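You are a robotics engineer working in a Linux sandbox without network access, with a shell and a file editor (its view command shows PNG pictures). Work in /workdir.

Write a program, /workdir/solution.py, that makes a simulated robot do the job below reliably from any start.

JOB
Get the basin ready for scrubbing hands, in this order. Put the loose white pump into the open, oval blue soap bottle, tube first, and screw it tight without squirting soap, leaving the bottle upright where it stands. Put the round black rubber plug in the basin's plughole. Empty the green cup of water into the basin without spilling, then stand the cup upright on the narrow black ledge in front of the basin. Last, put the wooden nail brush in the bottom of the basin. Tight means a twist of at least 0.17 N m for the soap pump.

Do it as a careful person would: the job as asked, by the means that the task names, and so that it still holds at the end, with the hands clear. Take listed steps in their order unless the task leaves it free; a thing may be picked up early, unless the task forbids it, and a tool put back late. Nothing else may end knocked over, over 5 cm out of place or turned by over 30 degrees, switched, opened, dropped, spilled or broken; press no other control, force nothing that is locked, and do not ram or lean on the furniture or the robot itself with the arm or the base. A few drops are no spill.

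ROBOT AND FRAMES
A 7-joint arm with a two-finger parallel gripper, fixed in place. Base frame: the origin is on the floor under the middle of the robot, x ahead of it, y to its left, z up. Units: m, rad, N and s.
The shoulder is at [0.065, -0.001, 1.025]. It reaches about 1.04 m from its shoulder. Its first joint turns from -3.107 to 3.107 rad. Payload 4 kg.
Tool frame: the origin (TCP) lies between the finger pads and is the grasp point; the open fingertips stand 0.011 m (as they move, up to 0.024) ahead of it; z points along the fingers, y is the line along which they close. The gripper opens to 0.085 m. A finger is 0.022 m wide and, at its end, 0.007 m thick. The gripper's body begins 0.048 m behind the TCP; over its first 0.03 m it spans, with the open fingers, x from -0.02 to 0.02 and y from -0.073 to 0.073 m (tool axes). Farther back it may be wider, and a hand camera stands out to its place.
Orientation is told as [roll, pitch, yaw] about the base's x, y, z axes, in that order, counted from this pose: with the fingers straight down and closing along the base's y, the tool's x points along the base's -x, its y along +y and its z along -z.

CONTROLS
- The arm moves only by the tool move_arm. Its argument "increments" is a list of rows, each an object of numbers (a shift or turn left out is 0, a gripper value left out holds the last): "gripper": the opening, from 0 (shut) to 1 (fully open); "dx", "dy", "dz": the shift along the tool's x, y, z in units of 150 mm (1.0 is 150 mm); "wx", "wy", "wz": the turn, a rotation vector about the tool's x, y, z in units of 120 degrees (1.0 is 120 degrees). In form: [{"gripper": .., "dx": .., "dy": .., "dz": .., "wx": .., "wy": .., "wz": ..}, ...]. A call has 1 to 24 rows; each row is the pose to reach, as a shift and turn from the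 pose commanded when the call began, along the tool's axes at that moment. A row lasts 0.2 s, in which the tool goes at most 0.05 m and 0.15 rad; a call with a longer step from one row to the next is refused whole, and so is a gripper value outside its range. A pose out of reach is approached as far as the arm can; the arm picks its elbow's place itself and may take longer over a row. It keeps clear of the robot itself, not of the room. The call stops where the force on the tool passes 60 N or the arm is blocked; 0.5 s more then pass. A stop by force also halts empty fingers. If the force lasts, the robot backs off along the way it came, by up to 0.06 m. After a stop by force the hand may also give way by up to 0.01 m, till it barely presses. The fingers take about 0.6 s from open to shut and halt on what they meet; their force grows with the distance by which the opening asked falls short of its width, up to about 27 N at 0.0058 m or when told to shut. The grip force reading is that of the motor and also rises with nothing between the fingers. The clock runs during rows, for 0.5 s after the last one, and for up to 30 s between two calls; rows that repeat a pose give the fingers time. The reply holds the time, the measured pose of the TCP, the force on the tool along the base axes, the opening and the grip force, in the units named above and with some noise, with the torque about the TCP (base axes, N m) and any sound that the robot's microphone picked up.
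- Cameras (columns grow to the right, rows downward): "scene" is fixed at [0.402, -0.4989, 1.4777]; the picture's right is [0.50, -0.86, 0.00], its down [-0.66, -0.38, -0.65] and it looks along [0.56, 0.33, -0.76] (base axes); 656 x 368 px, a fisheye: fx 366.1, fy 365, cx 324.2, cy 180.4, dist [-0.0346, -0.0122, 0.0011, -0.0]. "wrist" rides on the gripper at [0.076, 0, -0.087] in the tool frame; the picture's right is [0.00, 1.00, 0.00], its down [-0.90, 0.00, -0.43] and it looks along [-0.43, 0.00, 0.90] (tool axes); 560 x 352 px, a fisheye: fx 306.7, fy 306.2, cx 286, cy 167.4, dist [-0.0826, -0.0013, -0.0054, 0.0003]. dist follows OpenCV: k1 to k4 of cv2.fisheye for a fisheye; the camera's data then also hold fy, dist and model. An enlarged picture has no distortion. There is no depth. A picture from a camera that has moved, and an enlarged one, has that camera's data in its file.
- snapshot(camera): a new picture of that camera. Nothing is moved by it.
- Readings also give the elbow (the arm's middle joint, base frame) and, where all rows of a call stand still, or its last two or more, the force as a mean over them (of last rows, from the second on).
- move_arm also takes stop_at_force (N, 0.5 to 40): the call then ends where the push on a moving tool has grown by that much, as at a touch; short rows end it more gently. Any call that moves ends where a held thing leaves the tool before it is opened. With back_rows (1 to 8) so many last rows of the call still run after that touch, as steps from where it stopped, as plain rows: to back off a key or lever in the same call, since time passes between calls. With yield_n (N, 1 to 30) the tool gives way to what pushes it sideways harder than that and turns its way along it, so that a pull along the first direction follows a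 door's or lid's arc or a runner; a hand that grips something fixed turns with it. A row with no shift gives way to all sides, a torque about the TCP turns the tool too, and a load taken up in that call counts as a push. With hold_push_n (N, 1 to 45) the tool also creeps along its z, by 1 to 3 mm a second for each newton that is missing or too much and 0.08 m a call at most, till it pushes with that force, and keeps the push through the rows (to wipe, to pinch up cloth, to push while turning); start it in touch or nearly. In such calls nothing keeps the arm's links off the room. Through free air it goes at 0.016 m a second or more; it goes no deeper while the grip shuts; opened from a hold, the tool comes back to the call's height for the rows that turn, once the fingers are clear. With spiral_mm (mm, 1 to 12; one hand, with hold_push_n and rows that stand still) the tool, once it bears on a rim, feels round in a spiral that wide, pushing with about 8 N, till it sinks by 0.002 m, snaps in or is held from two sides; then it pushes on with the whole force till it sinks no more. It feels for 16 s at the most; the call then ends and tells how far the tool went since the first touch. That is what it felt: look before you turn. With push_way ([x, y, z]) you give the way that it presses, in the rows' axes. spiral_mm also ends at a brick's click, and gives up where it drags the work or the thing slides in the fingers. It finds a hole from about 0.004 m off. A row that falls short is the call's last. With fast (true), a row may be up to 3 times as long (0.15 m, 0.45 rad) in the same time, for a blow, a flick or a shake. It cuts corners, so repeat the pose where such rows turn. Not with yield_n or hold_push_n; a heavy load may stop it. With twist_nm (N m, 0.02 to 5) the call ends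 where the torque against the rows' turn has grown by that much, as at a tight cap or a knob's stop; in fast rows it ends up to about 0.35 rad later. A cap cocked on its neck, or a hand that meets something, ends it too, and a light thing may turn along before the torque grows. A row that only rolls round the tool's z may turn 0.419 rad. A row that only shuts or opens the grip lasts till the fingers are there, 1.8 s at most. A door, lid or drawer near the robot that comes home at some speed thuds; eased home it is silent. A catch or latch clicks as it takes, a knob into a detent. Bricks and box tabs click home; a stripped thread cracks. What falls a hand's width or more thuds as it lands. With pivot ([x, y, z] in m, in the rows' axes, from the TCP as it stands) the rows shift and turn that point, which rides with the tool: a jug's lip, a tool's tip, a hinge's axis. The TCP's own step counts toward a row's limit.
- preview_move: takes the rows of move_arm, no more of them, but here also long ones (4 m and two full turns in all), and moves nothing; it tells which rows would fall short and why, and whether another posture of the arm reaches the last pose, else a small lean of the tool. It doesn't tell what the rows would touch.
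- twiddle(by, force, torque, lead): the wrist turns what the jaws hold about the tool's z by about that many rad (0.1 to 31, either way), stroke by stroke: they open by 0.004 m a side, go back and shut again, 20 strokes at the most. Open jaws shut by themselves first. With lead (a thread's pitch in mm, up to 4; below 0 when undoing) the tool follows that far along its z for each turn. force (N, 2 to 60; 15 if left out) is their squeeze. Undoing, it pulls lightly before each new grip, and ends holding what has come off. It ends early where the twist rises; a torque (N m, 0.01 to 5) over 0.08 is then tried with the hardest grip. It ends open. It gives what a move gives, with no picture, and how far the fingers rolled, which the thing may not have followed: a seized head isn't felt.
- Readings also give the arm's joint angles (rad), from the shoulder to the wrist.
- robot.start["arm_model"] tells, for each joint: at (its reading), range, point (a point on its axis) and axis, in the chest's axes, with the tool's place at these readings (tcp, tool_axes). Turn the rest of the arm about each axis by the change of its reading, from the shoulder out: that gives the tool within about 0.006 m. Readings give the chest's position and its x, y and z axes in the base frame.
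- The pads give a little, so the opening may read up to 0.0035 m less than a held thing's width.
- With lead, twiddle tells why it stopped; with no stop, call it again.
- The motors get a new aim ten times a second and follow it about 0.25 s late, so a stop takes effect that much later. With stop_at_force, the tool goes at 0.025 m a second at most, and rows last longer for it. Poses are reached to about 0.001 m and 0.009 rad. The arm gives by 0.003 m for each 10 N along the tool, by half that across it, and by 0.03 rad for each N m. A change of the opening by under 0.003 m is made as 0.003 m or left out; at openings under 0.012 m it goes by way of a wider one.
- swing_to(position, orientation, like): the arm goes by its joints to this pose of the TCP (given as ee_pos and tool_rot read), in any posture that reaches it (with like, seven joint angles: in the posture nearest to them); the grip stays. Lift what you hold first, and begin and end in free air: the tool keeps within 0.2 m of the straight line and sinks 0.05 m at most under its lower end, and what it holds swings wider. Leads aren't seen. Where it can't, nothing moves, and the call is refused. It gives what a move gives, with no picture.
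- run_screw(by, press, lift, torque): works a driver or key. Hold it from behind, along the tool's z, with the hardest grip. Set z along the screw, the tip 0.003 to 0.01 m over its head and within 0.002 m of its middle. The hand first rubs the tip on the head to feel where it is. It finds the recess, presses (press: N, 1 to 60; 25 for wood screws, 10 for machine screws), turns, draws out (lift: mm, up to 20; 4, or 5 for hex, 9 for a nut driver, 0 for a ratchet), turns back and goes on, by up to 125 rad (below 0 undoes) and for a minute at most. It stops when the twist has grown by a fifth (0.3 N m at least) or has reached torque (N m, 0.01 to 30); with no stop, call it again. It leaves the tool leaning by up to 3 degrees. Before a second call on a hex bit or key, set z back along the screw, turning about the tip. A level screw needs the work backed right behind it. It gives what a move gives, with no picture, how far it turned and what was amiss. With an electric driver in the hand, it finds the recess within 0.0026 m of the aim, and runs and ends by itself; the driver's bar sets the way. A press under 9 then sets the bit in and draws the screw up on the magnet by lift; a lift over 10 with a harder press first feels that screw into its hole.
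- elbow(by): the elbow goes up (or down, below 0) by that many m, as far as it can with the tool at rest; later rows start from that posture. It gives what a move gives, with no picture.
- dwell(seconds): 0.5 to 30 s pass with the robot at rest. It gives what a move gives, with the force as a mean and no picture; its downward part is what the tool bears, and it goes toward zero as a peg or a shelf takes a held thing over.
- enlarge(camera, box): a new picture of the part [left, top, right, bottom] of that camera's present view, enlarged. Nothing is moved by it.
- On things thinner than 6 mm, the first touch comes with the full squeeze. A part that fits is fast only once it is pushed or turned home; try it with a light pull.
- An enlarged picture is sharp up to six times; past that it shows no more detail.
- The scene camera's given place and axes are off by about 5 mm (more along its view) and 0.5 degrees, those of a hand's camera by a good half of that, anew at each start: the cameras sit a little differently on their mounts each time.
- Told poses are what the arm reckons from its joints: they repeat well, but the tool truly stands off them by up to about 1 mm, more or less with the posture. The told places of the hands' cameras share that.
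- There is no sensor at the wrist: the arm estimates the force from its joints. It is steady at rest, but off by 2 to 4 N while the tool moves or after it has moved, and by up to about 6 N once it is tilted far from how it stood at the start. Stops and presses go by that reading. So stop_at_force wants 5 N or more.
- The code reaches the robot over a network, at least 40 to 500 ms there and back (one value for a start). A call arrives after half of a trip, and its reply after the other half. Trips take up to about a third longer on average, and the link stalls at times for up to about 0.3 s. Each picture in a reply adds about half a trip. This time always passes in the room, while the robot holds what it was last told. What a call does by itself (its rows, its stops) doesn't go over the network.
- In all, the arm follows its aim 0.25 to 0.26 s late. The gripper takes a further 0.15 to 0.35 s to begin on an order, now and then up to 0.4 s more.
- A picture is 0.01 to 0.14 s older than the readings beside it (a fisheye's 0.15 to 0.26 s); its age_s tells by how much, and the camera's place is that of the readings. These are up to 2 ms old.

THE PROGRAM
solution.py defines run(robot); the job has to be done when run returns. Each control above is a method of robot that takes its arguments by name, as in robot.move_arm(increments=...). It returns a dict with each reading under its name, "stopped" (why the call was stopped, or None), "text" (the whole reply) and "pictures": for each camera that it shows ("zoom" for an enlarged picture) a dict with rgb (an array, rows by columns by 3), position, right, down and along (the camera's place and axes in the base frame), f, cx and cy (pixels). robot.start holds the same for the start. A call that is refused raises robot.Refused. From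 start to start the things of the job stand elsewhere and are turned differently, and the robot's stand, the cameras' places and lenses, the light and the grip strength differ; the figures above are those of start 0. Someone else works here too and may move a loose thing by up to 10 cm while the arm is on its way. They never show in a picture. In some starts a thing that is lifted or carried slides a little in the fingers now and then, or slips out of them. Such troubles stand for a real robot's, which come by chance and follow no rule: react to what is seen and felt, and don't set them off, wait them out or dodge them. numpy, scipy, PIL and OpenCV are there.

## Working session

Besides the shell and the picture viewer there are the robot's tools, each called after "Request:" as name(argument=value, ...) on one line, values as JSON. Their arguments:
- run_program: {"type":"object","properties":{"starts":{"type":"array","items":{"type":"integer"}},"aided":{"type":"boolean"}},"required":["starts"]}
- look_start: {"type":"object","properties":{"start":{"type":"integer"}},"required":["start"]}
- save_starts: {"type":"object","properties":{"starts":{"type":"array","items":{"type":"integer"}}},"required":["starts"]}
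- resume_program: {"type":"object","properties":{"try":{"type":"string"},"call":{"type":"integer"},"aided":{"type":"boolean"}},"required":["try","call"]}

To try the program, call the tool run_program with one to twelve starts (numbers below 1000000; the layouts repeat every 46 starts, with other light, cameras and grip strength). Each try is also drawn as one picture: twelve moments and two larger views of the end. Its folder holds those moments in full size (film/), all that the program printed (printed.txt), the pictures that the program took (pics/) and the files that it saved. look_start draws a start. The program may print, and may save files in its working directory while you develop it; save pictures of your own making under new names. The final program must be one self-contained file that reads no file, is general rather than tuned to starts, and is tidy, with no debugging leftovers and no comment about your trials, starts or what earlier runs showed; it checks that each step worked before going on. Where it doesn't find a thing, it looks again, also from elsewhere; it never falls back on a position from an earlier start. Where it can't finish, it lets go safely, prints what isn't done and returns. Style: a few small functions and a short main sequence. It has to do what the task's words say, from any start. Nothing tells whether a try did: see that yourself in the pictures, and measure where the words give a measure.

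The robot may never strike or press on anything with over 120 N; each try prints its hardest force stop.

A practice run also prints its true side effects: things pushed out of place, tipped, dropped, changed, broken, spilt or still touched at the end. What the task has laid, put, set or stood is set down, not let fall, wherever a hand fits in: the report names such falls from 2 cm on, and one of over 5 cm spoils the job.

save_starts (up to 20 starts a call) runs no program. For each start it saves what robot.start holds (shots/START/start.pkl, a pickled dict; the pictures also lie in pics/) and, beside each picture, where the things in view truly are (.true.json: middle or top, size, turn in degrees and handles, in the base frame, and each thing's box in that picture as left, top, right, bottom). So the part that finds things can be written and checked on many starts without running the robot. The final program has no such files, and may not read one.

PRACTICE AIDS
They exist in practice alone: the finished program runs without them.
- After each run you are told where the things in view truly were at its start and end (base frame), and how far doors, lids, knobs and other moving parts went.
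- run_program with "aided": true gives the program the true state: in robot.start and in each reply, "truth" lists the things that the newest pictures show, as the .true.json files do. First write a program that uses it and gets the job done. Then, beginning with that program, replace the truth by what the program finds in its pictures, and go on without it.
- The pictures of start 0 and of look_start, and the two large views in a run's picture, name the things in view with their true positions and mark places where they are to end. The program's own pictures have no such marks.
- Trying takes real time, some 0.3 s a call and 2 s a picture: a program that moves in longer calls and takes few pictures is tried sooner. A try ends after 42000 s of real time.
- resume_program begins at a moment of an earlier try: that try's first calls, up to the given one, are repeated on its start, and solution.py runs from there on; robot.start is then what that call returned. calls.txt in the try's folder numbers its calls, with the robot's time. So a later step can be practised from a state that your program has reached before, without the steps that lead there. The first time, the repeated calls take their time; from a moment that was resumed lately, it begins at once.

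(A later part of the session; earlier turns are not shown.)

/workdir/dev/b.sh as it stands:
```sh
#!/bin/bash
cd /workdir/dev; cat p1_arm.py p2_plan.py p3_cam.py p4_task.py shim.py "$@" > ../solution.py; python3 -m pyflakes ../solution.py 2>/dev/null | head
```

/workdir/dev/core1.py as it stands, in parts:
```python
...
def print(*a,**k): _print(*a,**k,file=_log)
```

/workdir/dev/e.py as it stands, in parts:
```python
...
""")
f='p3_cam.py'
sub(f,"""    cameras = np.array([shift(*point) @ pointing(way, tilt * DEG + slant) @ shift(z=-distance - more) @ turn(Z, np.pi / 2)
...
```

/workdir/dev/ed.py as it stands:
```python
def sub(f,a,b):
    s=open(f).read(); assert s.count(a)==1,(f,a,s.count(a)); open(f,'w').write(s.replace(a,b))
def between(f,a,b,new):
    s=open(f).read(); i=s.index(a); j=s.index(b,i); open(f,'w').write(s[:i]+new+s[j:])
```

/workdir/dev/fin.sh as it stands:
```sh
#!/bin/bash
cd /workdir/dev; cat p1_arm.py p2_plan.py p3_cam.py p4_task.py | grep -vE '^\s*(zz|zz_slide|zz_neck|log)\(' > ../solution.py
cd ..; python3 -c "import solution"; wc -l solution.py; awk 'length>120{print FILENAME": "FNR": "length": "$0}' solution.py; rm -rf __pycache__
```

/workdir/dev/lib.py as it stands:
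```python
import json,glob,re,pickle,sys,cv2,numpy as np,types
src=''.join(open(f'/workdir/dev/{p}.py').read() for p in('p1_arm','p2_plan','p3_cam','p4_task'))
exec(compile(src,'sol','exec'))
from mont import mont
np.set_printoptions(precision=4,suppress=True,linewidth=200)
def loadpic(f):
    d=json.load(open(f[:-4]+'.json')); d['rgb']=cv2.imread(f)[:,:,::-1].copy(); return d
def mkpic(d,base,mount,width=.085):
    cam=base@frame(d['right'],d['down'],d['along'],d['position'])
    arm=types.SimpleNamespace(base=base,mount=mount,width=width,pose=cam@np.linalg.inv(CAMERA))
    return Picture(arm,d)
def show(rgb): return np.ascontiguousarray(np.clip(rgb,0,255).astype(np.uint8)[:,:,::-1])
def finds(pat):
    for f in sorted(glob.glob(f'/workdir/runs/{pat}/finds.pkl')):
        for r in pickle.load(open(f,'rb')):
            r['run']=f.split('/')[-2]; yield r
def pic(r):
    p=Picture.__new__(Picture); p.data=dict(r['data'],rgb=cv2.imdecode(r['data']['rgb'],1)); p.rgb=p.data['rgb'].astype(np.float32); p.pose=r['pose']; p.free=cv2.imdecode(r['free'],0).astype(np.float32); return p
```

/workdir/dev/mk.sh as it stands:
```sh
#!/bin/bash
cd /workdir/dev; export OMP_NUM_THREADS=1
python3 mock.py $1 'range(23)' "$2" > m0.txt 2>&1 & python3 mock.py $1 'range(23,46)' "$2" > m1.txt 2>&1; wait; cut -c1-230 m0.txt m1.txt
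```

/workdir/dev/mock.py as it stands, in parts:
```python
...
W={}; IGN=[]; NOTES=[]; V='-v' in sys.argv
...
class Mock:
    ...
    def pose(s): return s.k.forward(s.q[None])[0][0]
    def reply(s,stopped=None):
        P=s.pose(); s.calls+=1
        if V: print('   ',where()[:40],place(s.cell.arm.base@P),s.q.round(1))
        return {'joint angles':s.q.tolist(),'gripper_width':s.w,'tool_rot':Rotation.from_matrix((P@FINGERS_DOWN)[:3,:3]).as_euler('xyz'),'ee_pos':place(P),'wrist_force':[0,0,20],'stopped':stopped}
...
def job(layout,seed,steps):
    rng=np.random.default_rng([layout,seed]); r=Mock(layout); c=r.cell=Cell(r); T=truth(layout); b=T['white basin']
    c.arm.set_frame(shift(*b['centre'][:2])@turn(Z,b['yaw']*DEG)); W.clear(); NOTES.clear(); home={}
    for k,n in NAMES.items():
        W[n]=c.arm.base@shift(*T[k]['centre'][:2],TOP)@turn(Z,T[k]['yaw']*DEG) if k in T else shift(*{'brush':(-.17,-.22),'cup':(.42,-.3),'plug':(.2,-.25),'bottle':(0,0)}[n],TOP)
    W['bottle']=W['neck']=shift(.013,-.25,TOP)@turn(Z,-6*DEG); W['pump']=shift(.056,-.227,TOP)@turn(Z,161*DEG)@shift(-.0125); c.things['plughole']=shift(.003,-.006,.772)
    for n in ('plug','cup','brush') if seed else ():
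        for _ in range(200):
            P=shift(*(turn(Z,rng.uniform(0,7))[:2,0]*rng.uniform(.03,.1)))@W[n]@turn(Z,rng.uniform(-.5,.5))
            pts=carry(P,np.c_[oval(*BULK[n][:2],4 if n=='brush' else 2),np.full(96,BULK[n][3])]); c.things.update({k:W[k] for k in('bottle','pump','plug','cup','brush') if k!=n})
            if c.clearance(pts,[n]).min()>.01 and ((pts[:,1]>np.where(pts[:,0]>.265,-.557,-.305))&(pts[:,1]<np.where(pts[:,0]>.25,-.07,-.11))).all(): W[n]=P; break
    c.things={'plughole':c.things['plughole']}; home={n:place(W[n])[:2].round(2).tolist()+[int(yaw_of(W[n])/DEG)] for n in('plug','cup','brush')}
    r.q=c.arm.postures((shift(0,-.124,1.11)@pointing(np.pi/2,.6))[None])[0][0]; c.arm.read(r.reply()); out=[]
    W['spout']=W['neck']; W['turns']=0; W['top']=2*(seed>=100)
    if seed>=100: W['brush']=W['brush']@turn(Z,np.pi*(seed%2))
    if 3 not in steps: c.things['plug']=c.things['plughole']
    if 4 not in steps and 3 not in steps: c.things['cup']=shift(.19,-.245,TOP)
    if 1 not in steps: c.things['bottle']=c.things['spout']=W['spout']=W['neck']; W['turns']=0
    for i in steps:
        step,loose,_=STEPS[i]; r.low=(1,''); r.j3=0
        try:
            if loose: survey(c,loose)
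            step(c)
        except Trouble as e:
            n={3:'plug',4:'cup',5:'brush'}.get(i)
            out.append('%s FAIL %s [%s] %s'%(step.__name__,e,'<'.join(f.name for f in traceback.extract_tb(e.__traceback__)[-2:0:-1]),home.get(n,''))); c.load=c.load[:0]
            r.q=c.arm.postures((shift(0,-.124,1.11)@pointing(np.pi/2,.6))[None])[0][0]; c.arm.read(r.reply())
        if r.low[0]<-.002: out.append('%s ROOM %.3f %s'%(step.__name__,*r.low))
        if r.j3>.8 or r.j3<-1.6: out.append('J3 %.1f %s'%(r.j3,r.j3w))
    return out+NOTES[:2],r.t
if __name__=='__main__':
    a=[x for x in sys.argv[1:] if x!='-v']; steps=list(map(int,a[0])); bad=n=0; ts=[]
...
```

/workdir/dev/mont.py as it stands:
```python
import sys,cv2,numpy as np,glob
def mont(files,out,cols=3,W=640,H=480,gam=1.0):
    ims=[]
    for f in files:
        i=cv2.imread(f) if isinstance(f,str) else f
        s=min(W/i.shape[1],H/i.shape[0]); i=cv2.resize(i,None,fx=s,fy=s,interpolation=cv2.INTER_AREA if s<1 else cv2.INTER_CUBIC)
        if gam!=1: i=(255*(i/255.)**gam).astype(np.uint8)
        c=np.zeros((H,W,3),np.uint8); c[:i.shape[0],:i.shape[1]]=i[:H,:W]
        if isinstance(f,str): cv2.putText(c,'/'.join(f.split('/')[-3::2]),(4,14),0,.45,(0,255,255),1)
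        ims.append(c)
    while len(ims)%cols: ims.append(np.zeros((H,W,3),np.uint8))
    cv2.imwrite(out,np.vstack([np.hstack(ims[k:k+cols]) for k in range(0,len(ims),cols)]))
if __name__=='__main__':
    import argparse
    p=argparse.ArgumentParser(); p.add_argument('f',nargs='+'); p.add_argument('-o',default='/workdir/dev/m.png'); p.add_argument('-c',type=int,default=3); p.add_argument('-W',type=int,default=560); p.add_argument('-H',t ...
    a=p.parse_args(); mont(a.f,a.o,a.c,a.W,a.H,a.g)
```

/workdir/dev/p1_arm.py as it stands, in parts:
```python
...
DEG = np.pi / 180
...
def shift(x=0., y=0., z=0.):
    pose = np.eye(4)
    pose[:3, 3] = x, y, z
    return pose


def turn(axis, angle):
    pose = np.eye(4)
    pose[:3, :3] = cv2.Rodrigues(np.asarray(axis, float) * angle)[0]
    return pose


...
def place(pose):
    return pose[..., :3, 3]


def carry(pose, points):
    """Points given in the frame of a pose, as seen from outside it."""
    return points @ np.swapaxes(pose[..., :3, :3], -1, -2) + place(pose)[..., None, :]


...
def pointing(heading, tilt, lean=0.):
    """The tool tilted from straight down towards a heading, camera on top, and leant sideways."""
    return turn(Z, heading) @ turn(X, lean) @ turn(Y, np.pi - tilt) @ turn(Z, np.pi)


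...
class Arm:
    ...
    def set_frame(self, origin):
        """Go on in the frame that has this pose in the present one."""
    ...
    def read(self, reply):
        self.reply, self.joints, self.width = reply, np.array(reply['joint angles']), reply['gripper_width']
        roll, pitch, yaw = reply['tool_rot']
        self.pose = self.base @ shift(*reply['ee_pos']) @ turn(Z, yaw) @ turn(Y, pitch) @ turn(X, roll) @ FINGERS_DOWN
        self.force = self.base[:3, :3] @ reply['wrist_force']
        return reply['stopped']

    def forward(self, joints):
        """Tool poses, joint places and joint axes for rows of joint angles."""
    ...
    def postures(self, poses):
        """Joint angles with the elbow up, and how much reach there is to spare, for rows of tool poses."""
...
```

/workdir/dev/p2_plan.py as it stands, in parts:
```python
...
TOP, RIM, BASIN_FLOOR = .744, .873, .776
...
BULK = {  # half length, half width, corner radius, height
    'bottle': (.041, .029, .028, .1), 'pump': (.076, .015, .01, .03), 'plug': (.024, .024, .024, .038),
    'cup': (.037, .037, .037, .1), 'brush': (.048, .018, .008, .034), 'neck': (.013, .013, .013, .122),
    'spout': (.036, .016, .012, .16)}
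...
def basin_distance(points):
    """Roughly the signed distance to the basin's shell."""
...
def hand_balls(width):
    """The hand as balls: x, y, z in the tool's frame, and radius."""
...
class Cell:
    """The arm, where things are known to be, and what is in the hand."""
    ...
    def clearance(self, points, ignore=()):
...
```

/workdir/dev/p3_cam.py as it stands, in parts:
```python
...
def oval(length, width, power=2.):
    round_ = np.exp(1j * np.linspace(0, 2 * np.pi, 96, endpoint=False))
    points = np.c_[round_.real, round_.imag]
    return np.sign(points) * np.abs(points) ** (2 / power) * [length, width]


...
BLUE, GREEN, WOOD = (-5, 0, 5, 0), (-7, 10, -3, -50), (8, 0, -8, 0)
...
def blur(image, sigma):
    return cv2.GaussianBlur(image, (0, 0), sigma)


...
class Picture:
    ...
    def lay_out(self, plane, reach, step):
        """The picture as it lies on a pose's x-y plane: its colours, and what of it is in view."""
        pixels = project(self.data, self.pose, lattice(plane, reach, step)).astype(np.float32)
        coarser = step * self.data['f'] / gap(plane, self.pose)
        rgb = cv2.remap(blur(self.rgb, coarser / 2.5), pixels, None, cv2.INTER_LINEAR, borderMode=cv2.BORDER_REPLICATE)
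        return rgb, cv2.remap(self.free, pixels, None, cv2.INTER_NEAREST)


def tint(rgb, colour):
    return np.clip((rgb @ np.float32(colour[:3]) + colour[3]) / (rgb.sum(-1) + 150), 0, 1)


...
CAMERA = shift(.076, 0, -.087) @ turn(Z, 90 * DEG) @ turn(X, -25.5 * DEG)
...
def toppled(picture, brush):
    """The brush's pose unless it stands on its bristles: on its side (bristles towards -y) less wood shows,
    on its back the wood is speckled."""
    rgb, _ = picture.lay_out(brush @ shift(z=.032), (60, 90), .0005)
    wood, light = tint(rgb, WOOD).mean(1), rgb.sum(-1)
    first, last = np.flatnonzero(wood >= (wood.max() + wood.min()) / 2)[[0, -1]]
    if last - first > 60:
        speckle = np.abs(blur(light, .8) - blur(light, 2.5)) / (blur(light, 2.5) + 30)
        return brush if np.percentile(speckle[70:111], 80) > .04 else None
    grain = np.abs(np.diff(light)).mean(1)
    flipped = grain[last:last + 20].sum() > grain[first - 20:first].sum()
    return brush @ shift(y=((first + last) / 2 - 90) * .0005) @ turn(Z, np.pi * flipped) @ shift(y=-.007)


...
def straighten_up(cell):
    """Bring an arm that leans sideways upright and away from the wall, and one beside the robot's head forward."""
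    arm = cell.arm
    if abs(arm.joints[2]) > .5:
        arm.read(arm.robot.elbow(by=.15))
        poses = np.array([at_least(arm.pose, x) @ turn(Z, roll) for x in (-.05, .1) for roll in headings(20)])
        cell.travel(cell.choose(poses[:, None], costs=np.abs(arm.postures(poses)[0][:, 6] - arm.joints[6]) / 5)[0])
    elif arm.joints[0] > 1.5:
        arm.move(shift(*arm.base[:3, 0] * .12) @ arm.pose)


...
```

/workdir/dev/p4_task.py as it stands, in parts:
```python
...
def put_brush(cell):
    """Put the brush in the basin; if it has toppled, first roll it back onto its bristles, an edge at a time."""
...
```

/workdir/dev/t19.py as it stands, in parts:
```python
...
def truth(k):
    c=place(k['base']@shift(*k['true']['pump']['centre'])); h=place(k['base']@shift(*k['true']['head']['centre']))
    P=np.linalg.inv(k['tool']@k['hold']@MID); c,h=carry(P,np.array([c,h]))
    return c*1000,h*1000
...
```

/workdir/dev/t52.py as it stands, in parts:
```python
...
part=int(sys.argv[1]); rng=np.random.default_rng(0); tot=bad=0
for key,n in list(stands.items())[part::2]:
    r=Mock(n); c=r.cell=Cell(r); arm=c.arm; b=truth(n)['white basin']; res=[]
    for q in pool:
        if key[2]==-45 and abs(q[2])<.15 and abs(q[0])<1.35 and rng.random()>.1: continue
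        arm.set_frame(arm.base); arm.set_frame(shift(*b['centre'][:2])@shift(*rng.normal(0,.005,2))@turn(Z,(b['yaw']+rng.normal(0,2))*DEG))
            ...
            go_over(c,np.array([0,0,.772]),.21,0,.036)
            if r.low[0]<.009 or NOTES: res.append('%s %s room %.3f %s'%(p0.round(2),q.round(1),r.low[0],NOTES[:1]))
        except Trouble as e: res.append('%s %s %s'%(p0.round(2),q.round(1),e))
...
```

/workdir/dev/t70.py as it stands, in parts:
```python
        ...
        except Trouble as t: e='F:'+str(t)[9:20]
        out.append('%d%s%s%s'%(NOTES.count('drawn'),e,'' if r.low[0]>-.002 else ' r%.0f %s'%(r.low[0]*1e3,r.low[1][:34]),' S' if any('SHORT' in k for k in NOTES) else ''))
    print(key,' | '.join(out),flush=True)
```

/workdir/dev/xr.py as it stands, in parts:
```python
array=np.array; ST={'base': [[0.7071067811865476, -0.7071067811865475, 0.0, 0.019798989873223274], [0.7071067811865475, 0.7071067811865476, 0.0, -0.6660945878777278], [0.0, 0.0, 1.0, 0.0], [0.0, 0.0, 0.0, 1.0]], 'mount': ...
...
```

```bash
cd /workdir/dev && cat t46.py; cat > t71.py <<'E'
exec(open('mock.py').read().split("if __name__")[0])
stands={}
for i in range(46):
    b=truth(i)['white basin']; stands.setdefault((round(b['centre'][0],2),round(b['centre'][1],2),b['yaw']),i)
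key,n=list(stands.items())[int(sys.argv[1])]; x,y,a=eval(sys.argv[2])
_w=Mock.watch
def watch(s,qs):
    s.low=(1,''); _w(s,qs); c=s.cell; qs=np.array(qs); P=c.arm.base@s.k.forward(qs)[0]
    extra=''
    if s.low[0]<.002:
        balls=hand_balls(s.w); d=c.clearance(carry(P,balls[:,:3]),['brush'])-balls[:,3]; i,j=np.unravel_index(d.argmin(),d.shape)
        extra='hand %.3f row %d/%d ball %s at %s'%(d.min(),i,len(P),balls[j],carry(P[i],balls[j:j+1,:3])[0])
    print('%.3f'%s.low[0],s.low[1][:30],place(P[-1]),P[-1,:3,2].round(1),qs[-1].round(1),'w%.2f'%s.w,extra)
Mock.watch=watch
r=Mock(n); c=r.cell=Cell(r); arm=c.arm; b=truth(n)['white basin']; arm.set_frame(shift(*b['centre'][:2])@turn(Z,b['yaw']*DEG))
r.q=arm.postures((shift(0,-.124,1.11)@pointing(np.pi/2,.6))[None])[0][0]; arm.read(r.reply()); W.clear(); NOTES.clear()
W['brush']=shift(x,y,TOP)@turn(Z,a*DEG); W['top']=0
c.things.update(plughole=shift(.003,-.006,.772),plug=shift(.003,-.006,.772),cup=shift(.19,-.265,TOP),bottle=shift(.013,-.25,TOP),spout=shift(.013,-.25,TOP),brush=W['brush'])
put_brush(c)
E
python3 t71.py 1 "-.1,-.178,-3" | cut -c1-250 | head -32
```

```text
import sys; A=sys.argv[1:]; sys.argv=sys.argv[:1]
exec(open('mock.py').read().split("if __name__")[0])
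_watch=Mock.watch
def watch(s,qs):
    old=s.low[0]; _watch(s,qs)
    if s.low[0]<min(old,-.001):
        c=s.cell; qs=np.array(qs); P,pv,_=c.arm.forward(qs)
        hb=hand_balls(s.w); balls=np.vstack([hb,c.load]); pts=carry(P,balls[:,:3]); d=c.clearance(pts,['neck','spout'])-balls[:,3]
        i,j=np.unravel_index(d.argmin(),d.shape); fa=np.linspace(pv[:,3],pv[:,5],5); f=c.clearance(fa)-.06; k,m=np.unravel_index(f.argmin(),f.shape)
        print('  ',s.low[1],'hand %.3f'%d.min(),'ball',balls[j],'load' if j>=len(hb) else '','at',pts[i,j],'row',i,len(qs),'| forearm %.3f'%f.min(),fa[k,m],k,'q',qs[0].round(1),qs[-1].round(1))
Mock.watch=watch
for a in A:
    l,s,st=a.split(','); print(a); print(job(int(l),int(s),list(map(int,st)))[0])
0.049 watch<reach<travel<go_over [ 0.02  -0.119  1.111] [ 0.   0.6 -0.8] [ 1.1  0.1  0.   1.7  0.2  0.8 -0.4] w0.09 
0.038 watch<swing<travel<go_over<loo [ 0.02  -0.232  1.11 ] [ 0.2  0.6 -0.8] [ 1.5 -0.1  0.   2.   0.7  0.9 -1.2] w0.09 
-0.005 watch<reach<travel<go_over [-0.114 -0.232  0.865] [ 0.2  0.6 -0.8] [ 1.7  0.5 -0.   2.2  1.4  0.7 -2.5] w0.09 hand 0.018 row 4/7 ball [-0.008  0.046  0.008  0.004] at [-0.032 -0.245  0.924]
-0.005 watch<reach<travel<draw_out [ 0.02  -0.232  1.11 ] [ 0.2  0.6 -0.8] [ 1.4 -0.1  0.   2.   0.7  0.9 -1.2] w0.04 hand 0.030 row 1/7 ball [-0.008  0.023  0.019  0.004] at [-0.052 -0.232  0.915]
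0.039 watch<swing<travel<draw_out<dr [ 0.02  -0.234  1.11 ] [ 0.1  0.7 -0.7] [ 1.6 -0.2  0.1  2.1  0.9  0.8 -1.3] w0.04 
-0.010 watch<reach<travel<draw_out [-0.11  -0.234  0.91 ] [ 0.1  0.7 -0.7] [ 1.7  0.4 -0.   2.3  1.5  0.7 -2.5] w0.04 hand 0.044 row 4/6 ball [-0.008  0.023  0.019  0.004] at [-0.064 -0.23   0.924]
0.004 watch<draw_out<draw_out<take [-0.102 -0.192  0.808] [ 0.1  0.7 -0.7] [ 1.7  0.7  0.   2.3  2.   0.7 -3. ] w0.04 
0.004 watch<press<draw_out<draw_out< [-0.102 -0.192  0.808] [ 0.1  0.7 -0.7] [ 1.7  0.7  0.   2.3  2.   0.7 -3. ] w0.04 
0.005 watch<press<draw_out<draw_out< [-0.088 -0.197  0.808] [ 0.1  0.7 -0.7] [ 1.6  0.7 -0.   2.3  2.   0.8 -3. ] w0.04 
0.007 watch<press<draw_out<draw_out< [-0.104 -0.201  0.808] [ 0.1  0.7 -0.7] [ 1.7  0.7 -0.   2.3  1.9  0.7 -3. ] w0.04 
0.007 watch<press<draw_out<draw_out< [-0.12  -0.206  0.808] [ 0.1  0.7 -0.7] [ 1.7  0.7 -0.   2.2  1.9  0.7 -2.9] w0.04 
0.007 watch<press<draw_out<draw_out< [-0.106 -0.211  0.808] [ 0.1  0.7 -0.7] [ 1.7  0.7 -0.   2.3  1.9  0.8 -3. ] w0.04 
0.009 watch<press<draw_out<draw_out< [-0.092 -0.217  0.808] [ 0.1  0.7 -0.7] [ 1.7  0.7 -0.   2.3  2.   0.8 -3. ] w0.04 
0.012 watch<press<draw_out<draw_out< [-0.108 -0.221  0.808] [ 0.1  0.7 -0.7] [ 1.7  0.7 -0.   2.3  1.9  0.8 -3. ] w0.04 
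0.015 watch<press<draw_out<draw_out< [-0.123 -0.225  0.808] [ 0.1  0.7 -0.7] [ 1.8  0.7 -0.   2.3  1.8  0.8 -2.9] w0.04 
0.020 watch<press<draw_out<draw_out< [-0.109 -0.231  0.808] [ 0.1  0.7 -0.7] [ 1.7  0.7 -0.   2.3  1.9  0.8 -3. ] w0.04 
0.022 watch<press<draw_out<draw_out< [-0.109 -0.231  0.808] [ 0.1  0.7 -0.7] [ 1.7  0.7 -0.   2.3  1.9  0.8 -3. ] w0.04 
-0.014 watch<let_go<let_go<draw_out [-0.117 -0.273  0.91 ] [ 0.1  0.7 -0.7] [ 1.8  0.4 -0.1  2.3  1.4  0.8 -2.5] w0.04 hand 0.043 row 0/5 ball [ 0.006  0.034 -0.028  0.013] at [-0.082 -0.269  0.849]
-0.015 watch<reach<travel<go_over [ 0.02  -0.273  1.04 ] [ 0.1  0.7 -0.7] [ 1.6 -0.2  0.1  2.4  1.1  0.7 -1.7] w0.04 hand 0.033 row 2/5 ball [ 0.     0.    -0.31   0.044] at [-0.073 -0.492  1.204]
0.034 watch<swing<travel<go_over<loo [ 0.02  -0.248  1.04 ] [ 0.1  0.4 -0.9] [ 1.2 -0.  -0.   2.   0.4  0.9 -0.9] w0.04 
0.007 watch<reach<travel<go_over [-0.115 -0.247  0.877] [ 0.1  0.4 -0.9] [ 1.6  0.4 -0.   2.1  0.8  0.6 -1.8] w0.04 
0.007 watch<reach<travel<take [ 0.02  -0.248  1.04 ] [ 0.1  0.4 -0.9] [ 1.2 -0.  -0.1  2.   0.4  0.9 -0.9] w0.09 
0.044 watch<swing<travel<take<take<m [ 0.02  -0.244  1.04 ] [ 0.   0.4 -0.9] [ 1.2 -0.   0.   2.   0.2  0.8  1. ] w0.09 
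0.009 watch<reach<travel<take [-0.128 -0.244  0.893] [ 0.   0.4 -0.9] [ 1.5  0.4 -0.   2.1  0.7  0.5  0.2] w0.09 
0.013 watch<close_in<take<take [-0.128 -0.244  0.833] [ 0.   0.4 -0.9] [ 1.6  0.5  0.1  2.1  0.9  0.3 -0.1] w0.05 
0.024 watch<close_in<take<take [-0.128 -0.231  0.806] [ 0.   0.4 -0.9] [ 1.7  0.6  0.2  2.1  1.   0.2 -0.2] w0.05 
0.015 watch<close_in<take<take [-0.127 -0.219  0.778] [ 0.   0.4 -0.9] [ 1.7  0.7  0.3  2.1  1.   0.1 -0.2] w0.05 
0.011 watch<lift<move_brush<put_brus [-0.128 -0.244  0.943] [ 0.   0.4 -0.9] [ 1.4  0.3 -0.2  2.   0.6  0.7  0.3] w0.04 
0.021 watch<reach<travel<bring [ 0.02  -0.244  0.97 ] [ 0.   0.4 -0.9] [ 1.   0.1 -0.1  2.2  0.3  0.6  0.9] w0.04 
0.032 watch<swing<travel<bring<move_ [ 0.02  -0.003  0.97 ] [-0.2  0.1 -1. ] [ 0.8  0.8 -0.   1.  -0.2  1.3  2.8] w0.04 
0.026 watch<reach<travel<bring [-0.076 -0.003  0.965] [-0.2  0.1 -1. ] [ 1.   0.8 -0.   0.9 -0.2  1.3  2.6] w0.04 
0.029 watch<reach<move_brush<put_bru [-0.076 -0.003  0.833] [-0.2  0.1 -1. ] [ 1.   0.9 -0.   1.1 -0.2  1.   2.7] w0.04 
```

```bash
cd /workdir/dev && ./b.sh xr0.py
```

```text
(no output)
```

Request:
resume_program(try="079_start1029", call=258, aided=true)

```text
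start 1029: the program ran to its end; ended at 635 s after 96 calls; force stops 0; side effects: none; picture: runs/084_start1029/film.png
truly, at the start (base frame, m): blue soap bottle middle [0.289, 0.299, 0.805], turned -51.0 degrees; rubber basin plug middle [0.446, 0.206, 0.763], turned 83.0 degrees; plughole top [0.454, 0.479, 0.772], turned -45.0 degrees; plastic cup middle [0.49, 0.053, 0.794], turned 69.0 degrees; white basin middle [0.457, 0.485, 0.808], turned -45.0 degrees; basin ledge top [0.284, 0.313, 0.744], turned -45.0 degrees; nail brush middle [0.199, 0.418, 0.761], turned -66.0 degrees; basin top [0.457, 0.485, 0.78], turned -45.0 degrees; tap knob middle [0.532, 0.555, 1.034], turned to 0.0 degrees (shut 0.0, open 90.0); soap pump middle [0.335, 0.285, 0.758], turned 26.0 degrees; soap pump head middle [0.364, 0.208, 0.755], slid to -0.0 (shut 0.0, open 0.011)
truly, at the end (base frame, m): blue soap bottle middle [0.297, 0.304, 0.805], turned -38.0 degrees; rubber basin plug middle [0.454, 0.479, 0.791], turned 90.0 degrees; plughole top [0.454, 0.479, 0.772], turned -45.0 degrees; plastic cup middle [0.425, 0.169, 0.794], turned 98.0 degrees; white basin middle [0.457, 0.485, 0.808], turned -45.0 degrees; nail brush middle [0.501, 0.439, 0.798], turned -129.0 degrees; basin top [0.457, 0.485, 0.78], turned -45.0 degrees; soap pump head middle [0.29, 0.299, 0.895], slid to -0.0 (shut 0.0, open 0.011); soap pump middle [0.297, 0.304, 0.813], turned -51.0 degrees; tap knob middle [0.532, 0.555, 1.034], turned to 0.0 degrees (shut 0.0, open 90.0)
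truly, parts that move: tap knob turns from 0 (shut) to 90 (open) degrees: 0 at the start, 0 to 0 on the way, 0 at the end; soap pump head slides from 0 (shut) to 11 (open) mm: -0 at the start, -0 to -0 on the way, -0 at the end; spare pump head slides from 0 (shut) to 11 (open) mm: -0 at the start, -0 to -0 on the way, -0 at the end
```

```bash
cd /workdir/runs/084_start1029 && grep -v '^m .*\(reach\|swing\|set_frame\|grip\).*[0-9] $' log.txt | cut -c1-200 | head -60
```

```text
m set_frame<__init__<__init_ 466.9 [0.2058 0.3868 0.8764] q [ 1.   0.4  0.   2.2 -0.9  0.4  1.7] F [ 1.  0. -1.] w 0.0853 0.0 ['2.27 times; it has an f, cx and cy of its own']
m set_frame<init 466.9 [-0.1082 -0.2471  0.8764] q [ 1.   0.4  0.   2.2 -0.9  0.4  1.7] F [ 0.  1. -1.] w 0.0853 0.0 ['2.27 times; it has an f, cx and cy of its own']
===== put_brush [0. 0. 0.]
  f survey brush 0.56 [-0.1447 -0.1697] -18 off 326.4 err [11.5 -0.7] 5  z 0.761 tilt 0 @None 0.8s
  f look_at<locate<put_brush brush 0.52 [-0.1585 -0.1669] -22 off 14.0 err [-2.2  2.1] 1  z 0.761 tilt 0 @None 0.4s
  f look_at<locate<put_brush brush 0.51 [-0.1585 -0.1668] -22 off 0.8 err [-2.2  2.2] 1  z 0.761 tilt 0 @None 0.5s
  f look_at<locate<take<move_b brush 0.51 [-0.1587 -0.1667] -22 off 0.3 err [-2.4  2.3] 1  z 0.761 tilt 0 @None 0.5s
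m draw_out<take<move_brush<r 501.5 [-0.1365 -0.1835  0.8106] q [ 1.1  0.6 -0.3  2.3  2.3  0.5 -2.6] F [-0. -2.  0.] w 0.0 16.3 
m press<draw_out<take<move_b 504.6 [-0.1365 -0.1836  0.8036] q [ 1.1  0.7 -0.3  2.3  2.3  0.5 -2.6] F [ 2. -3.  8.] w 0.0 11.4 
m press<draw_out<take<move_b 506.0 [-0.1493 -0.1819  0.8038] q [ 1.2  0.7 -0.3  2.3  2.3  0.5 -2.6] F [ 4. -2.  8.] w 0.0 11.0 
m press<draw_out<take<move_b 507.5 [-0.1397 -0.1912  0.8037] q [ 1.1  0.7 -0.3  2.3  2.3  0.6 -2.7] F [-2.  1.  8.] w 0.0 11.5 
m press<draw_out<take<move_b 508.9 [-0.1286 -0.2014  0.8038] q [ 1.1  0.7 -0.4  2.4  2.4  0.6 -2.7] F [-3.  2.  7.] w 0.0 11.4 
m press<draw_out<take<move_b 510.4 [-0.1407 -0.2027  0.8037] q [ 1.1  0.7 -0.3  2.3  2.3  0.6 -2.7] F [ 1. -1.  8.] w 0.0 11.2 
m press<draw_out<take<move_b 511.9 [-0.1534 -0.2017  0.8037] q [ 1.2  0.7 -0.3  2.3  2.2  0.6 -2.6] F [ 4. -3.  6.] w 0.0 11.2 
m press<draw_out<take<move_b 513.3 [-0.1449 -0.2105  0.8036] q [ 1.1  0.7 -0.4  2.4  2.3  0.6 -2.7] F [-2.  2.  8.] w 0.0 10.9 
m press<draw_out<take<move_b 514.8 [-0.1319 -0.2208  0.8039] q [ 1.1  0.7 -0.4  2.4  2.3  0.7 -2.7] F [-1.  0.  8.] w 0.0 11.5 
m press<draw_out<take<move_b 516.2 [-0.1445 -0.222   0.8038] q [ 1.2  0.7 -0.4  2.4  2.3  0.7 -2.7] F [ 1. -1.  8.] w 0.0 11.1 
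m press<draw_out<take<move_b 518.1 [-0.1435 -0.2228  0.8038] q [ 1.2  0.7 -0.4  2.4  2.3  0.6 -2.7] F [ 1. -0.  0.] w 0.0 16.6 
m let_go<draw_out<take<move_ 520.7 [-0.1382 -0.2565  0.9128] q [ 1.3  0.2 -0.2  2.4  1.5  0.4 -2. ] F [ 0. -1.  0.] w 0.0 16.6 
  f look_at<locate<take<move_b brush 0.79 [-0.164 -0.205] -21 off 2.2 err [0.1 2.9] 0  z 0.761 tilt 0 @None 0.5s
  f still_there<close_in<take< brush 0.87 [-0.1606 -0.2074] -21 off 4.1 err [3.5 0.5] 0  z 0.761 tilt 0 @None 0.1s
m close_in<take<move_brush<r 546.0 [-0.152  -0.2292  0.8351] q [ 1.3  0.5  0.3  2.4 -2.2  0.4  0.2] F [-1.  0. -1.] w 0.0518 0.1 
  f still_there<close_in<take< brush 0.81 [-0.1615 -0.207 ] -21 off 3.2 err [2.5 0.9] 0  z 0.761 tilt 0 @None 0.1s
m close_in<take<move_brush<r 548.2 [-0.1628 -0.2167  0.8104] q [ 1.4  0.6  0.3  2.3 -2.3  0.5  0.3] F [ 1. -0. -2.] w 0.0518 0.1 
  f still_there<close_in<take< brush 0.78 [-0.1602 -0.2064] -21 off 4.0 err [3.8 1.4] 0  z 0.761 tilt 0 @None 0.1s
m close_in<take<move_brush<r 550.3 [-0.1745 -0.2065  0.7848] q [ 1.4  0.7  0.3  2.3 -2.3  0.5  0.3] F [-0. -1. -1.] w 0.0518 0.1 
  H brush in tool [ 3.1 -6.7  1.7] world [2.7 7.  0. ] tilt 1 expected 0 @ None None
m lift<move_brush<roll_brush 555.6 [-0.1527 -0.2148  0.9501] q [ 1.4  0.3  0.4  1.9 -0.6  0.8 -1.4] F [-1. -0. -1.] w 0.0385 20.1 
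m press<set_down<move_brush< 569.7 [ 0.3907 -0.3452  0.7842] q [-0.7  1.1 -0.   1.7 -0.9  1.2  1.2] F [ 0. -1.  8.] w 0.0382 19.8 
m press<set_down<move_brush< 571.2 [ 0.3903 -0.3457  0.7848] q [-0.7  1.1 -0.   1.7 -0.9  1.2  1.2] F [ 0. -0.  2.] w 0.0382 19.5 
  H brush in tool [ 3.3 -6.8  4.1] world [-0.9  7.5  4. ] tilt 46 expected 42 @ None None
m roll_brush<put_brush 575.1 [ 0.3902 -0.3766  0.784 ] q [-0.8  1.1 -0.   1.7 -0.9  1.3  1.2] F [-0. -1. -1.] w 0.0439 0.1 
m let_go<roll_brush<put_brus 578.0 [ 0.3896 -0.3769  0.9343] q [-0.8  0.8 -0.   1.7 -0.8  1.5  1. ] F [-1. -0. -0.] w 0.0439 0.1 
  f look_at<locate<put_brush brush 0.77 [ 0.3991 -0.3011] 11 off 13.4 err [0.3 3. ] -1  z 0.761 tilt 0 @None 0.5s
  f look_at<locate<put_brush brush 0.82 [ 0.3983 -0.301 ] 11 off 0.8 err [-0.5  3.1] -1  z 0.761 tilt 0 @None 0.4s
  f look_at<locate<take<move_b brush 0.81 [ 0.3983 -0.301 ] 11 off 0.0 err [-0.5  3.1] -1  z 0.761 tilt 0 @None 0.4s
  f still_there<close_in<take< brush 0.79 [ 0.3973 -0.3063] 11 off 5.4 err [-1.5 -2.2] -1  z 0.761 tilt 0 @None 0.1s
m close_in<take<move_brush<p 597.9 [ 0.3927 -0.2739  0.8331] q [ 0.2  0.8 -0.   1.4  0.3  1.2  2.2] F [1. 1. 1.] w 0.0515 0.1 
  f still_there<close_in<take< brush 0.76 [ 0.3963 -0.3065] 11 off 5.8 err [-2.5 -2.4] -1  z 0.761 tilt 0 @None 0.1s
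m close_in<take<move_brush<p 600.0 [ 0.3948 -0.287   0.8052] q [ 0.2  0.9 -0.   1.4  0.3  1.2  2.2] F [-1.  1.  0.] w 0.0515 0.1 
  f still_there<close_in<take< brush 0.77 [ 0.3952 -0.3057] 11 off 5.7 err [-3.6 -1.6] -1  z 0.761 tilt 0 @None 0.1s
m close_in<take<move_brush<p 602.1 [ 0.3988 -0.298   0.7788] q [ 0.2  0.9 -0.   1.5  0.3  1.1  2.2] F [0. 1. 2.] w 0.0515 0.0 
  H brush in tool [ 0.7 -2.1  0.9] world [-0.2 -2.4  0. ] tilt 0 expected 0 @ None None
m lift<move_brush<put_brush 606.5 [ 0.3979 -0.2971  0.949 ] q [ 0.2  0.7 -0.   1.3  0.3  1.5  2.3] F [-1.  1. -1.] w 0.0389 21.0 
m press<set_down<move_brush< 618.3 [ 0.0798 -0.007   0.8181] q [ 0.5  1.1 -0.   1.  -0.6  1.3  0.5] F [-2. -2.  9.] w 0.0385 20.3 
m press<set_down<move_brush< 619.8 [ 0.0808 -0.0075  0.8181] q [ 0.5  1.1 -0.   1.  -0.6  1.3  0.5] F [-1. -1.  1.] w 0.0385 20.5 
  H brush in tool [ 0.8 -2.1  0.9] world [-2.2  0.8  0.5] tilt 12 expected 11 @ None None
m let_go<put_brush 623.3 [ 0.08   -0.0074  0.969 ] q [ 0.5  0.9 -0.   0.8 -0.5  1.6  0.3] F [-1. -0. -2.] w 0.0526 0.1 
  f look_at<locate<put_brush brush 0.72 [0.0619 0.002 ] -83 off 12.4 err [-1.7  3.4] 1  z 0.798 tilt 3 @None 0.5s
  f look_at<locate<put_brush brush 0.69 [0.0618 0.0007] -83 off 1.3 err [-1.9  2.1] 1  z 0.798 tilt 3 @None 0.5s
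```

```bash
cd /workdir/dev && python3 - <<'E'
from lib import *
ims=[]
for r in finds('084_start1029'):
    if 'look_at' not in r['where']: continue
    p=pic(r); f=r['finds'][0]; P=f['found']
    rgb,_=p.lay_out(P@shift(z=.032),(60,90),.0005); wood,light=tint(rgb,WOOD).mean(1),rgb.sum(-1)
    first,last=np.flatnonzero(wood>=(wood.max()+wood.min())/2)[[0,-1]]
    speckle=np.abs(blur(light,.8)-blur(light,2.5))/(blur(light,2.5)+30)
    print(r['where'],place(p.pose),p.pose[:3,2].round(2),first,last,'%.3f'%np.percentile(speckle[70:111],80),toppled(p,P) is not None)
    ims.append(np.hstack([cv2.resize(show(p.rgb),(300,300)),cv2.resize(show(rgb),(200,300))]))
cv2.imwrite('o.png',np.hstack([ims[0],ims[3]]))
E
```

```text
look_at<locate<put_brush [-0.1444 -0.1687  1.0487] [-0. -0. -1.] 54 94 0.018 True
look_at<locate<put_brush [-0.1588 -0.1674  1.0484] [ 0.  0. -1.] 55 96 0.017 True
look_at<locate<take<move_b [-0.1588 -0.1674  1.0484] [ 0.  0. -1.] 55 96 0.017 True
look_at<locate<take<move_b [-0.1654 -0.2051  0.9887] [-0. -0. -1.] 54 124 0.014 False
look_at<locate<put_brush [ 0.4006 -0.3136  0.9886] [-0.  0. -1.] 54 126 0.011 False
look_at<locate<put_brush [ 0.3985 -0.2993  0.9888] [ 0.01 -0.   -1.  ] 55 125 0.011 False
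look_at<locate<take<move_b [ 0.3985 -0.2993  0.9888] [ 0.01 -0.   -1.  ] 55 125 0.010 False
look_at<locate<put_brush [ 0.0704 -0.0045  1.0255] [ 0. -0. -1.] 56 124 0.012 False
look_at<locate<put_brush [0.0626 0.0032 1.025 ] [-0.  0. -1.] 56 124 0.013 False
```

View /workdir/dev/o.png

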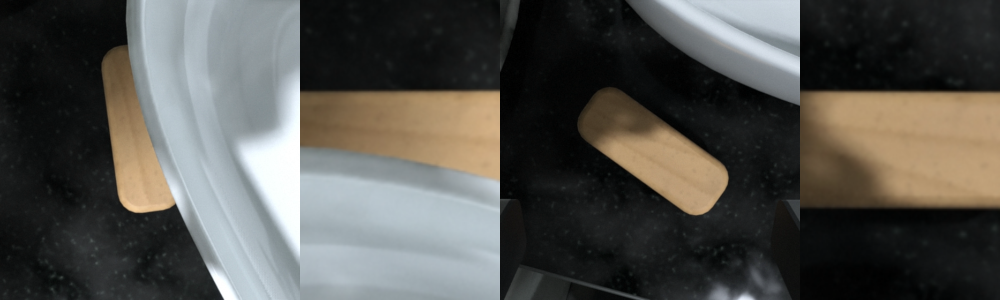

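```bash
cd /workdir/dev && python3 - <<'E'
from ed import *
sub('p3_cam.py','''    on its back the wood is speckled."""
''','''    on its back the wood is speckled. One that the basin's rim partly hides counts as standing."""
    sides = carry(brush, np.array([(0, -.018, .034), (0, .018, .034)]))
    if basin_distance(np.linspace(sides, place(picture.pose), 60)).min() < 0:
        return None
''')
E
python3 - <<'E'
from lib import *
import collections
n=collections.Counter()
for r in finds('0[6-8]*'):
    if 'look_at' not in r['where']: continue
    f=r['finds'][0]
    if f['name']!='brush' or f['mark']<.36: continue
    p=pic(r); P=f['found']; sides=carry(P,np.array([(0,-.018,.034),(0,.018,.034)])); d=basin_distance(np.linspace(sides,place(p.pose),60)).min()
    n[d<0]+=1
    if d<.008: print(r['run'],place(P),'%.3f'%d,toppled(p,P) is not None)
print(n)
E
```

```text
081_start1029 [-0.1592 -0.1675  0.744 ] -0.008 False
081_start1029 [-0.152  -0.1627  0.744 ] -0.013 False
081_start1029 [-0.152  -0.1631  0.744 ] -0.012 False
084_start1029 [-0.1585 -0.1669  0.744 ] -0.008 False
084_start1029 [-0.1585 -0.1668  0.744 ] -0.008 False
084_start1029 [-0.1587 -0.1667  0.744 ] -0.008 False
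Counter({np.False_: 334, np.True_: 6})
```

```bash
cd /workdir/dev && cat > t72.py <<'E'
exec(open('mock.py').read().split("if __name__")[0])
stands={}
for i in range(46):
    b=truth(i)['white basin']; stands.setdefault((round(b['centre'][0],2),round(b['centre'][1],2),b['yaw']),i)
name=sys.argv[1]
if name=='starts':
    for k in('rubber basin plug','plastic cup','nail brush'):
        L=[]
        for i in range(46):
            T=truth(i); b=T['white basin']
            if k in T: L.append(place(np.linalg.inv(shift(*b['centre'][:2])@turn(Z,b['yaw']*DEG))@shift(*T[k]['centre']))[:2].round(2).tolist())
        print(k,sorted(L))
    sys.exit()
def spot(a):
    for r in np.arange(.15,.4,.001):
        P=shift(r*np.cos(a),r*np.sin(a),TOP)
        pts=carry(P,np.c_[oval(*BULK[name][:2]),np.full(96,.012 if name=='plug' else .1)])
        if basin_distance(pts).min()>.002: return P
spots=[spot(a*DEG) for a in(-140,-125,-65,-50,-40,-30,-20)]
print([place(P)[:2].round(3).tolist() for P in spots])
_look=look_at
def look_at(cell,n,*a):
    out=_look(cell,n,*a)
    if n==name and 'slant' not in W:
        cam=place(cell.arm.pose@CAMERA); pts=carry(W[n],np.c_[oval(*BULK[n][:2])[::8],np.full(12,.012 if n=='plug' else .1)])
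        W['slant']='%d%%'%(100*(basin_distance(np.linspace(pts,cam,60)).min(0)>0).mean())
    return out
for key,n in list(stands.items())[::3]:
    out=[]
    for P in spots:
        r=Mock(n); c=r.cell=Cell(r); arm=c.arm; b=truth(n)['white basin']; arm.set_frame(shift(*b['centre'][:2])@turn(Z,b['yaw']*DEG))
        r.q=arm.postures((shift(0,-.124,1.11)@pointing(np.pi/2,.6))[None])[0][0]; arm.read(r.reply()); W.clear(); NOTES.clear()
        W[name]=P@turn(Z,n); W['top']=0
        c.things.update(plughole=shift(.003,-.006,.772),bottle=shift(.013,-.25,TOP),spout=shift(.013,-.25,TOP)); c.things[name]=W[name]
        try: {'plug':put_plug,'cup':empty_cup}[name](c); e='ok'
        except Trouble as t: e='F:'+str(t)[9:20]
        out.append('%s %s%s%s'%(e,W.get('slant'),'' if r.low[0]>-.002 else ' r%.0f %s'%(r.low[0]*1e3,r.low[1][:12]),' S' if any('SHORT' in k for k in NOTES) else ''))
    print(key,' | '.join(out),flush=True)
E
export OMP_NUM_THREADS=1; python3 t72.py starts; (python3 t72.py plug > a0.txt 2>&1 & python3 t72.py cup > a1.txt 2>&1; wait); cat a0.txt a1.txt
```

```text
rubber basin plug [[0.17, -0.27], [0.17, -0.27], [0.17, -0.27], [0.17, -0.25], [0.17, -0.24], [0.17, -0.22], [0.18, -0.28], [0.18, -0.24], [0.18, -0.22], [0.18, -0.21], [0.18, -0.18], [0.18, -0.18], [0.19, -0.27], [0.19, -0.27], [0.19, -0.25], [0.19, -0.25], [0.19, -0.22], [0.19, -0.21], [0.19, -0.21], [0.19, -0.2], [0.19, -0.18], [0.2, -0.27], [0.2, -0.26], [0.2, -0.24], [0.2, -0.22], [0.2, -0.21], [0.2, -0.2], [0.21, -0.27], [0.21, -0.26], [0.22, -0.27], [0.22, -0.27], [0.22, -0.22], [0.22, -0.21], [0.22, -0.21], [0.23, -0.28], [0.23, -0.22], [0.23, -0.2], [0.24, -0.27], [0.24, -0.26], [0.24, -0.21], [0.24, -0.21], [0.25, -0.25], [0.25, -0.24], [0.25, -0.23], [0.25, -0.19], [0.26, -0.28]]
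plastic cup [[0.27, -0.1], [0.28, -0.15], [0.29, -0.38], [0.3, -0.44], [0.3, -0.43], [0.3, -0.35], [0.3, -0.34], [0.31, -0.36], [0.32, -0.46], [0.33, -0.47], [0.33, -0.28], [0.33, -0.28], [0.35, -0.33], [0.36, -0.37], [0.37, -0.22], [0.38, -0.39], [0.38, -0.18], [0.39, -0.43], [0.39, -0.32], [0.39, -0.22], [0.4, -0.11], [0.41, -0.38], [0.41, -0.37], [0.41, -0.28], [0.42, -0.34], [0.43, -0.19], [0.43, -0.12], [0.44, -0.42], [0.44, -0.26], [0.44, -0.23], [0.44, -0.18], [0.44, -0.15], [0.45, -0.36], [0.46, -0.26], [0.48, -0.42], [0.48, -0.4], [0.48, -0.32], [0.48, -0.18], [0.49, -0.22], [0.49, -0.2], [0.49, -0.14], [0.5, -0.25], [0.51, -0.36], [0.51, -0.24], [0.52, -0.22], [0.54, -0.38]]
nail brush [[-0.23, -0.24], [-0.23, -0.22], [-0.23, -0.21], [-0.23, -0.21], [-0.23, -0.19], [-0.22, -0.21], [-0.22, -0.2], [-0.22, -0.19], [-0.22, -0.19], [-0.21, -0.26], [-0.21, -0.21], [-0.21, -0.21], [-0.2, -0.26], [-0.2, -0.26], [-0.2, -0.25], [-0.2, -0.23], [-0.2, -0.23], [-0.2, -0.22], [-0.19, -0.21], [-0.19, -0.2], [-0.18, -0.27], [-0.18, -0.22], [-0.17, -0.27], [-0.17, -0.26], [-0.16, -0.21], [-0.16, -0.21], [-0.15, -0.27], [-0.15, -0.22], [-0.14, -0.23], [-0.13, -0.28], [-0.13, -0.26], [-0.13, -0.25], [-0.12, -0.28], [-0.12, -0.26], [-0.11, -0.24], [-0.11, -0.24], [-0.11, -0.24], [-0.11, -0.2], [-0.1, -0.26], [-0.1, -0.25], [-0.1, -0.22], [-0.1, -0.22], [-0.09, -0.25], [-0.08, -0.27], [-0.08, -0.24], [-0.07, -0.23]]
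[[-0.182, -0.152], [-0.117, -0.167], [0.079, -0.169], [0.138, -0.165], [0.182, -0.152], [0.214, -0.124], [0.228, -0.083]]
(0.53, 0.56, -45.0) F:no way to t 41% | ok 83% | F:no way to t 41% | ok 83% | ok 91% | ok 83% | ok 83%
(0.49, 0.59, -45.0) F:no way to t 50% | ok 83% | F:no way to t 33% | ok 41% | ok 83% | ok 83% | ok 75%
(0.67, 0.07, -90.0) F:no way to t 83% | ok 33% | F:no way to t 33% | ok 41% | ok 83% | ok 83% | ok 83%
(0.46, 0.48, -45.0) F:no way to t 83% | ok 83% | F:no way to t 41% | ok 41% | ok 83% | ok 83% | ok 83%
(0.53, 0.63, -45.0) F:no way to t 41% | ok 83% | F:no way to t 41% | ok 41% | ok 83% | ok 83% | ok 83%
[[-0.115, -0.096], [-0.143, -0.205], [0.098, -0.209], [0.096, -0.115], [0.115, -0.096], [0.13, -0.075], [0.141, -0.051]]
(0.53, 0.56, -45.0) F:no way to t 100% | ok 100% | ok 100% | F:no way to t 100% | F:no way to t 100% | ok 100% | ok 100%
(0.49, 0.59, -45.0) F:no way to t 100% | ok 100% | ok 100% | F:no way to t 100% | F:no way to t 100% | ok 100% | ok 100%
(0.67, 0.07, -90.0) ok 100% | ok 100% | ok 100% | F:no way to t 100% | F:no way to t 100% | ok 100% | ok 100%
(0.46, 0.48, -45.0) ok 100% | F:no way to t 100% | ok 100% | F:no way to t 100% | F:no way to t 100% | ok 100% | ok 100%
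(0.53, 0.63, -45.0) F:no way to t 100% | ok 100% | ok 100% | F:no way to t 100% | F:no way to t 100% | F:no way to t 100% | ok 100%
```

```bash
cd /workdir/dev && sed -i 's/for r in np.arange(.15,.4,.001):/for r in np.arange(.4,.15,-.001):/; s/if basin_distance(pts).min()>.002: return P/if basin_distance(pts).min()<.003: return P/; s/for a in(-140,-125,-65,-50,-40,-30,-20)/for a in(-50,-40,-30,-20,-10,0,10)/' t72.py; export OMP_NUM_THREADS=1; (python3 t72.py cup > a1.txt 2>&1 & python3 t52.py 0 > a0.txt 2>&1; wait); cat a1.txt; cut -c1-200 a0.txt | tail -20
```

```text
[[0.168, -0.2], [0.214, -0.18], [0.25, -0.144], [0.268, -0.097], [0.273, -0.048], [0.273, 0.0], [0.273, 0.048]]
(0.53, 0.56, -45.0) ok 100% | ok 100% | ok 100% | ok 100% | ok 100% | ok 100% | ok 100%
(0.49, 0.59, -45.0) ok 100% | ok 100% | ok 100% | ok 100% | ok 100% | ok 100% | ok 100%
(0.67, 0.07, -90.0) ok 100% | ok 100% | ok 100% | ok 100% | ok 100% | ok 100% | ok 100%
(0.46, 0.48, -45.0) ok 100% | ok 100% | ok 100% | ok 100% | ok 100% | ok 100% | ok 100%
(0.53, 0.63, -45.0) ok 100% | ok 100% | ok 100% | ok 100% | ok 100% | ok 100% | F:annot get t 100% S
5 (0.49, 0.52, -45.0) 1
    [-0.18 -0.4   1.12] [ 1.5  0.1 -0.   1.5  0.   1.5  1.6] room -0.006 []
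9 (0.46, 0.56, -45.0) 1
    [-0.16 -0.4   1.12] [ 1.5  0.1 -0.   1.5  0.   1.5  1.6] room 0.006 []
2 of 260
```

```bash
cd /workdir/dev && sed -i 's/elif arm.joints\[0\] > 1.5:/elif arm.joints[0] > 1.4:/' p3_cam.py && export OMP_NUM_THREADS=1 && (python3 t52.py 0 > a0.txt 2>&1 & python3 t52.py 1 > a1.txt 2>&1; wait); cut -c1-200 a0.txt a1.txt | tail; ./mk.sh 12345 '[0,1]'; ./fin.sh
```

```text
5 (0.49, 0.52, -45.0) 1
    [-0.18 -0.4   1.12] [ 1.5  0.1 -0.   1.5  0.   1.5  1.6] room -0.006 []
9 (0.46, 0.56, -45.0) 1
    [-0.16 -0.4   1.12] [ 1.5  0.1 -0.   1.5  0.   1.5  1.6] room 0.006 []
2 of 260
0 of 313
4 1 put_plug FAIL there is no way to take the plug [take<take<put_plug] [0.28, -0.19, 169]
6 1 put_brush ROOM -0.003 reach<travel<bring<move_brush
19 1 insert_pump ROOM -0.004 let_go<let_go<insert_pump
20 1 put_brush ROOM -0.003 press<draw_out<draw_out<take<take | drawn
4 of 46 time 308
44 0 insert_pump ROOM -0.004 let_go<let_go<insert_pump
24 1 insert_pump ROOM -0.004 let_go<let_go<insert_pump
2 of 46 time 310
1196 solution.py
```

```bash
cd /workdir/dev && sed "s/room %.3f %s'%(p0.round(2),q.round(1),r.low\[0\],NOTES\[:1\])/room %.3f %s %s'%(p0.round(2),q.round(2),r.low[0],r.low[1],NOTES[:1])/; s/for key,n in list(stands.items())\[part::2\]:/for key,n in [(k,n) for k,n in stands.items() if n==5]:/; s/and rng.random()>.1//" t52.py > t73.py; python3 t73.py 0 | cut -c1-200
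```

```text
0 of 34
```

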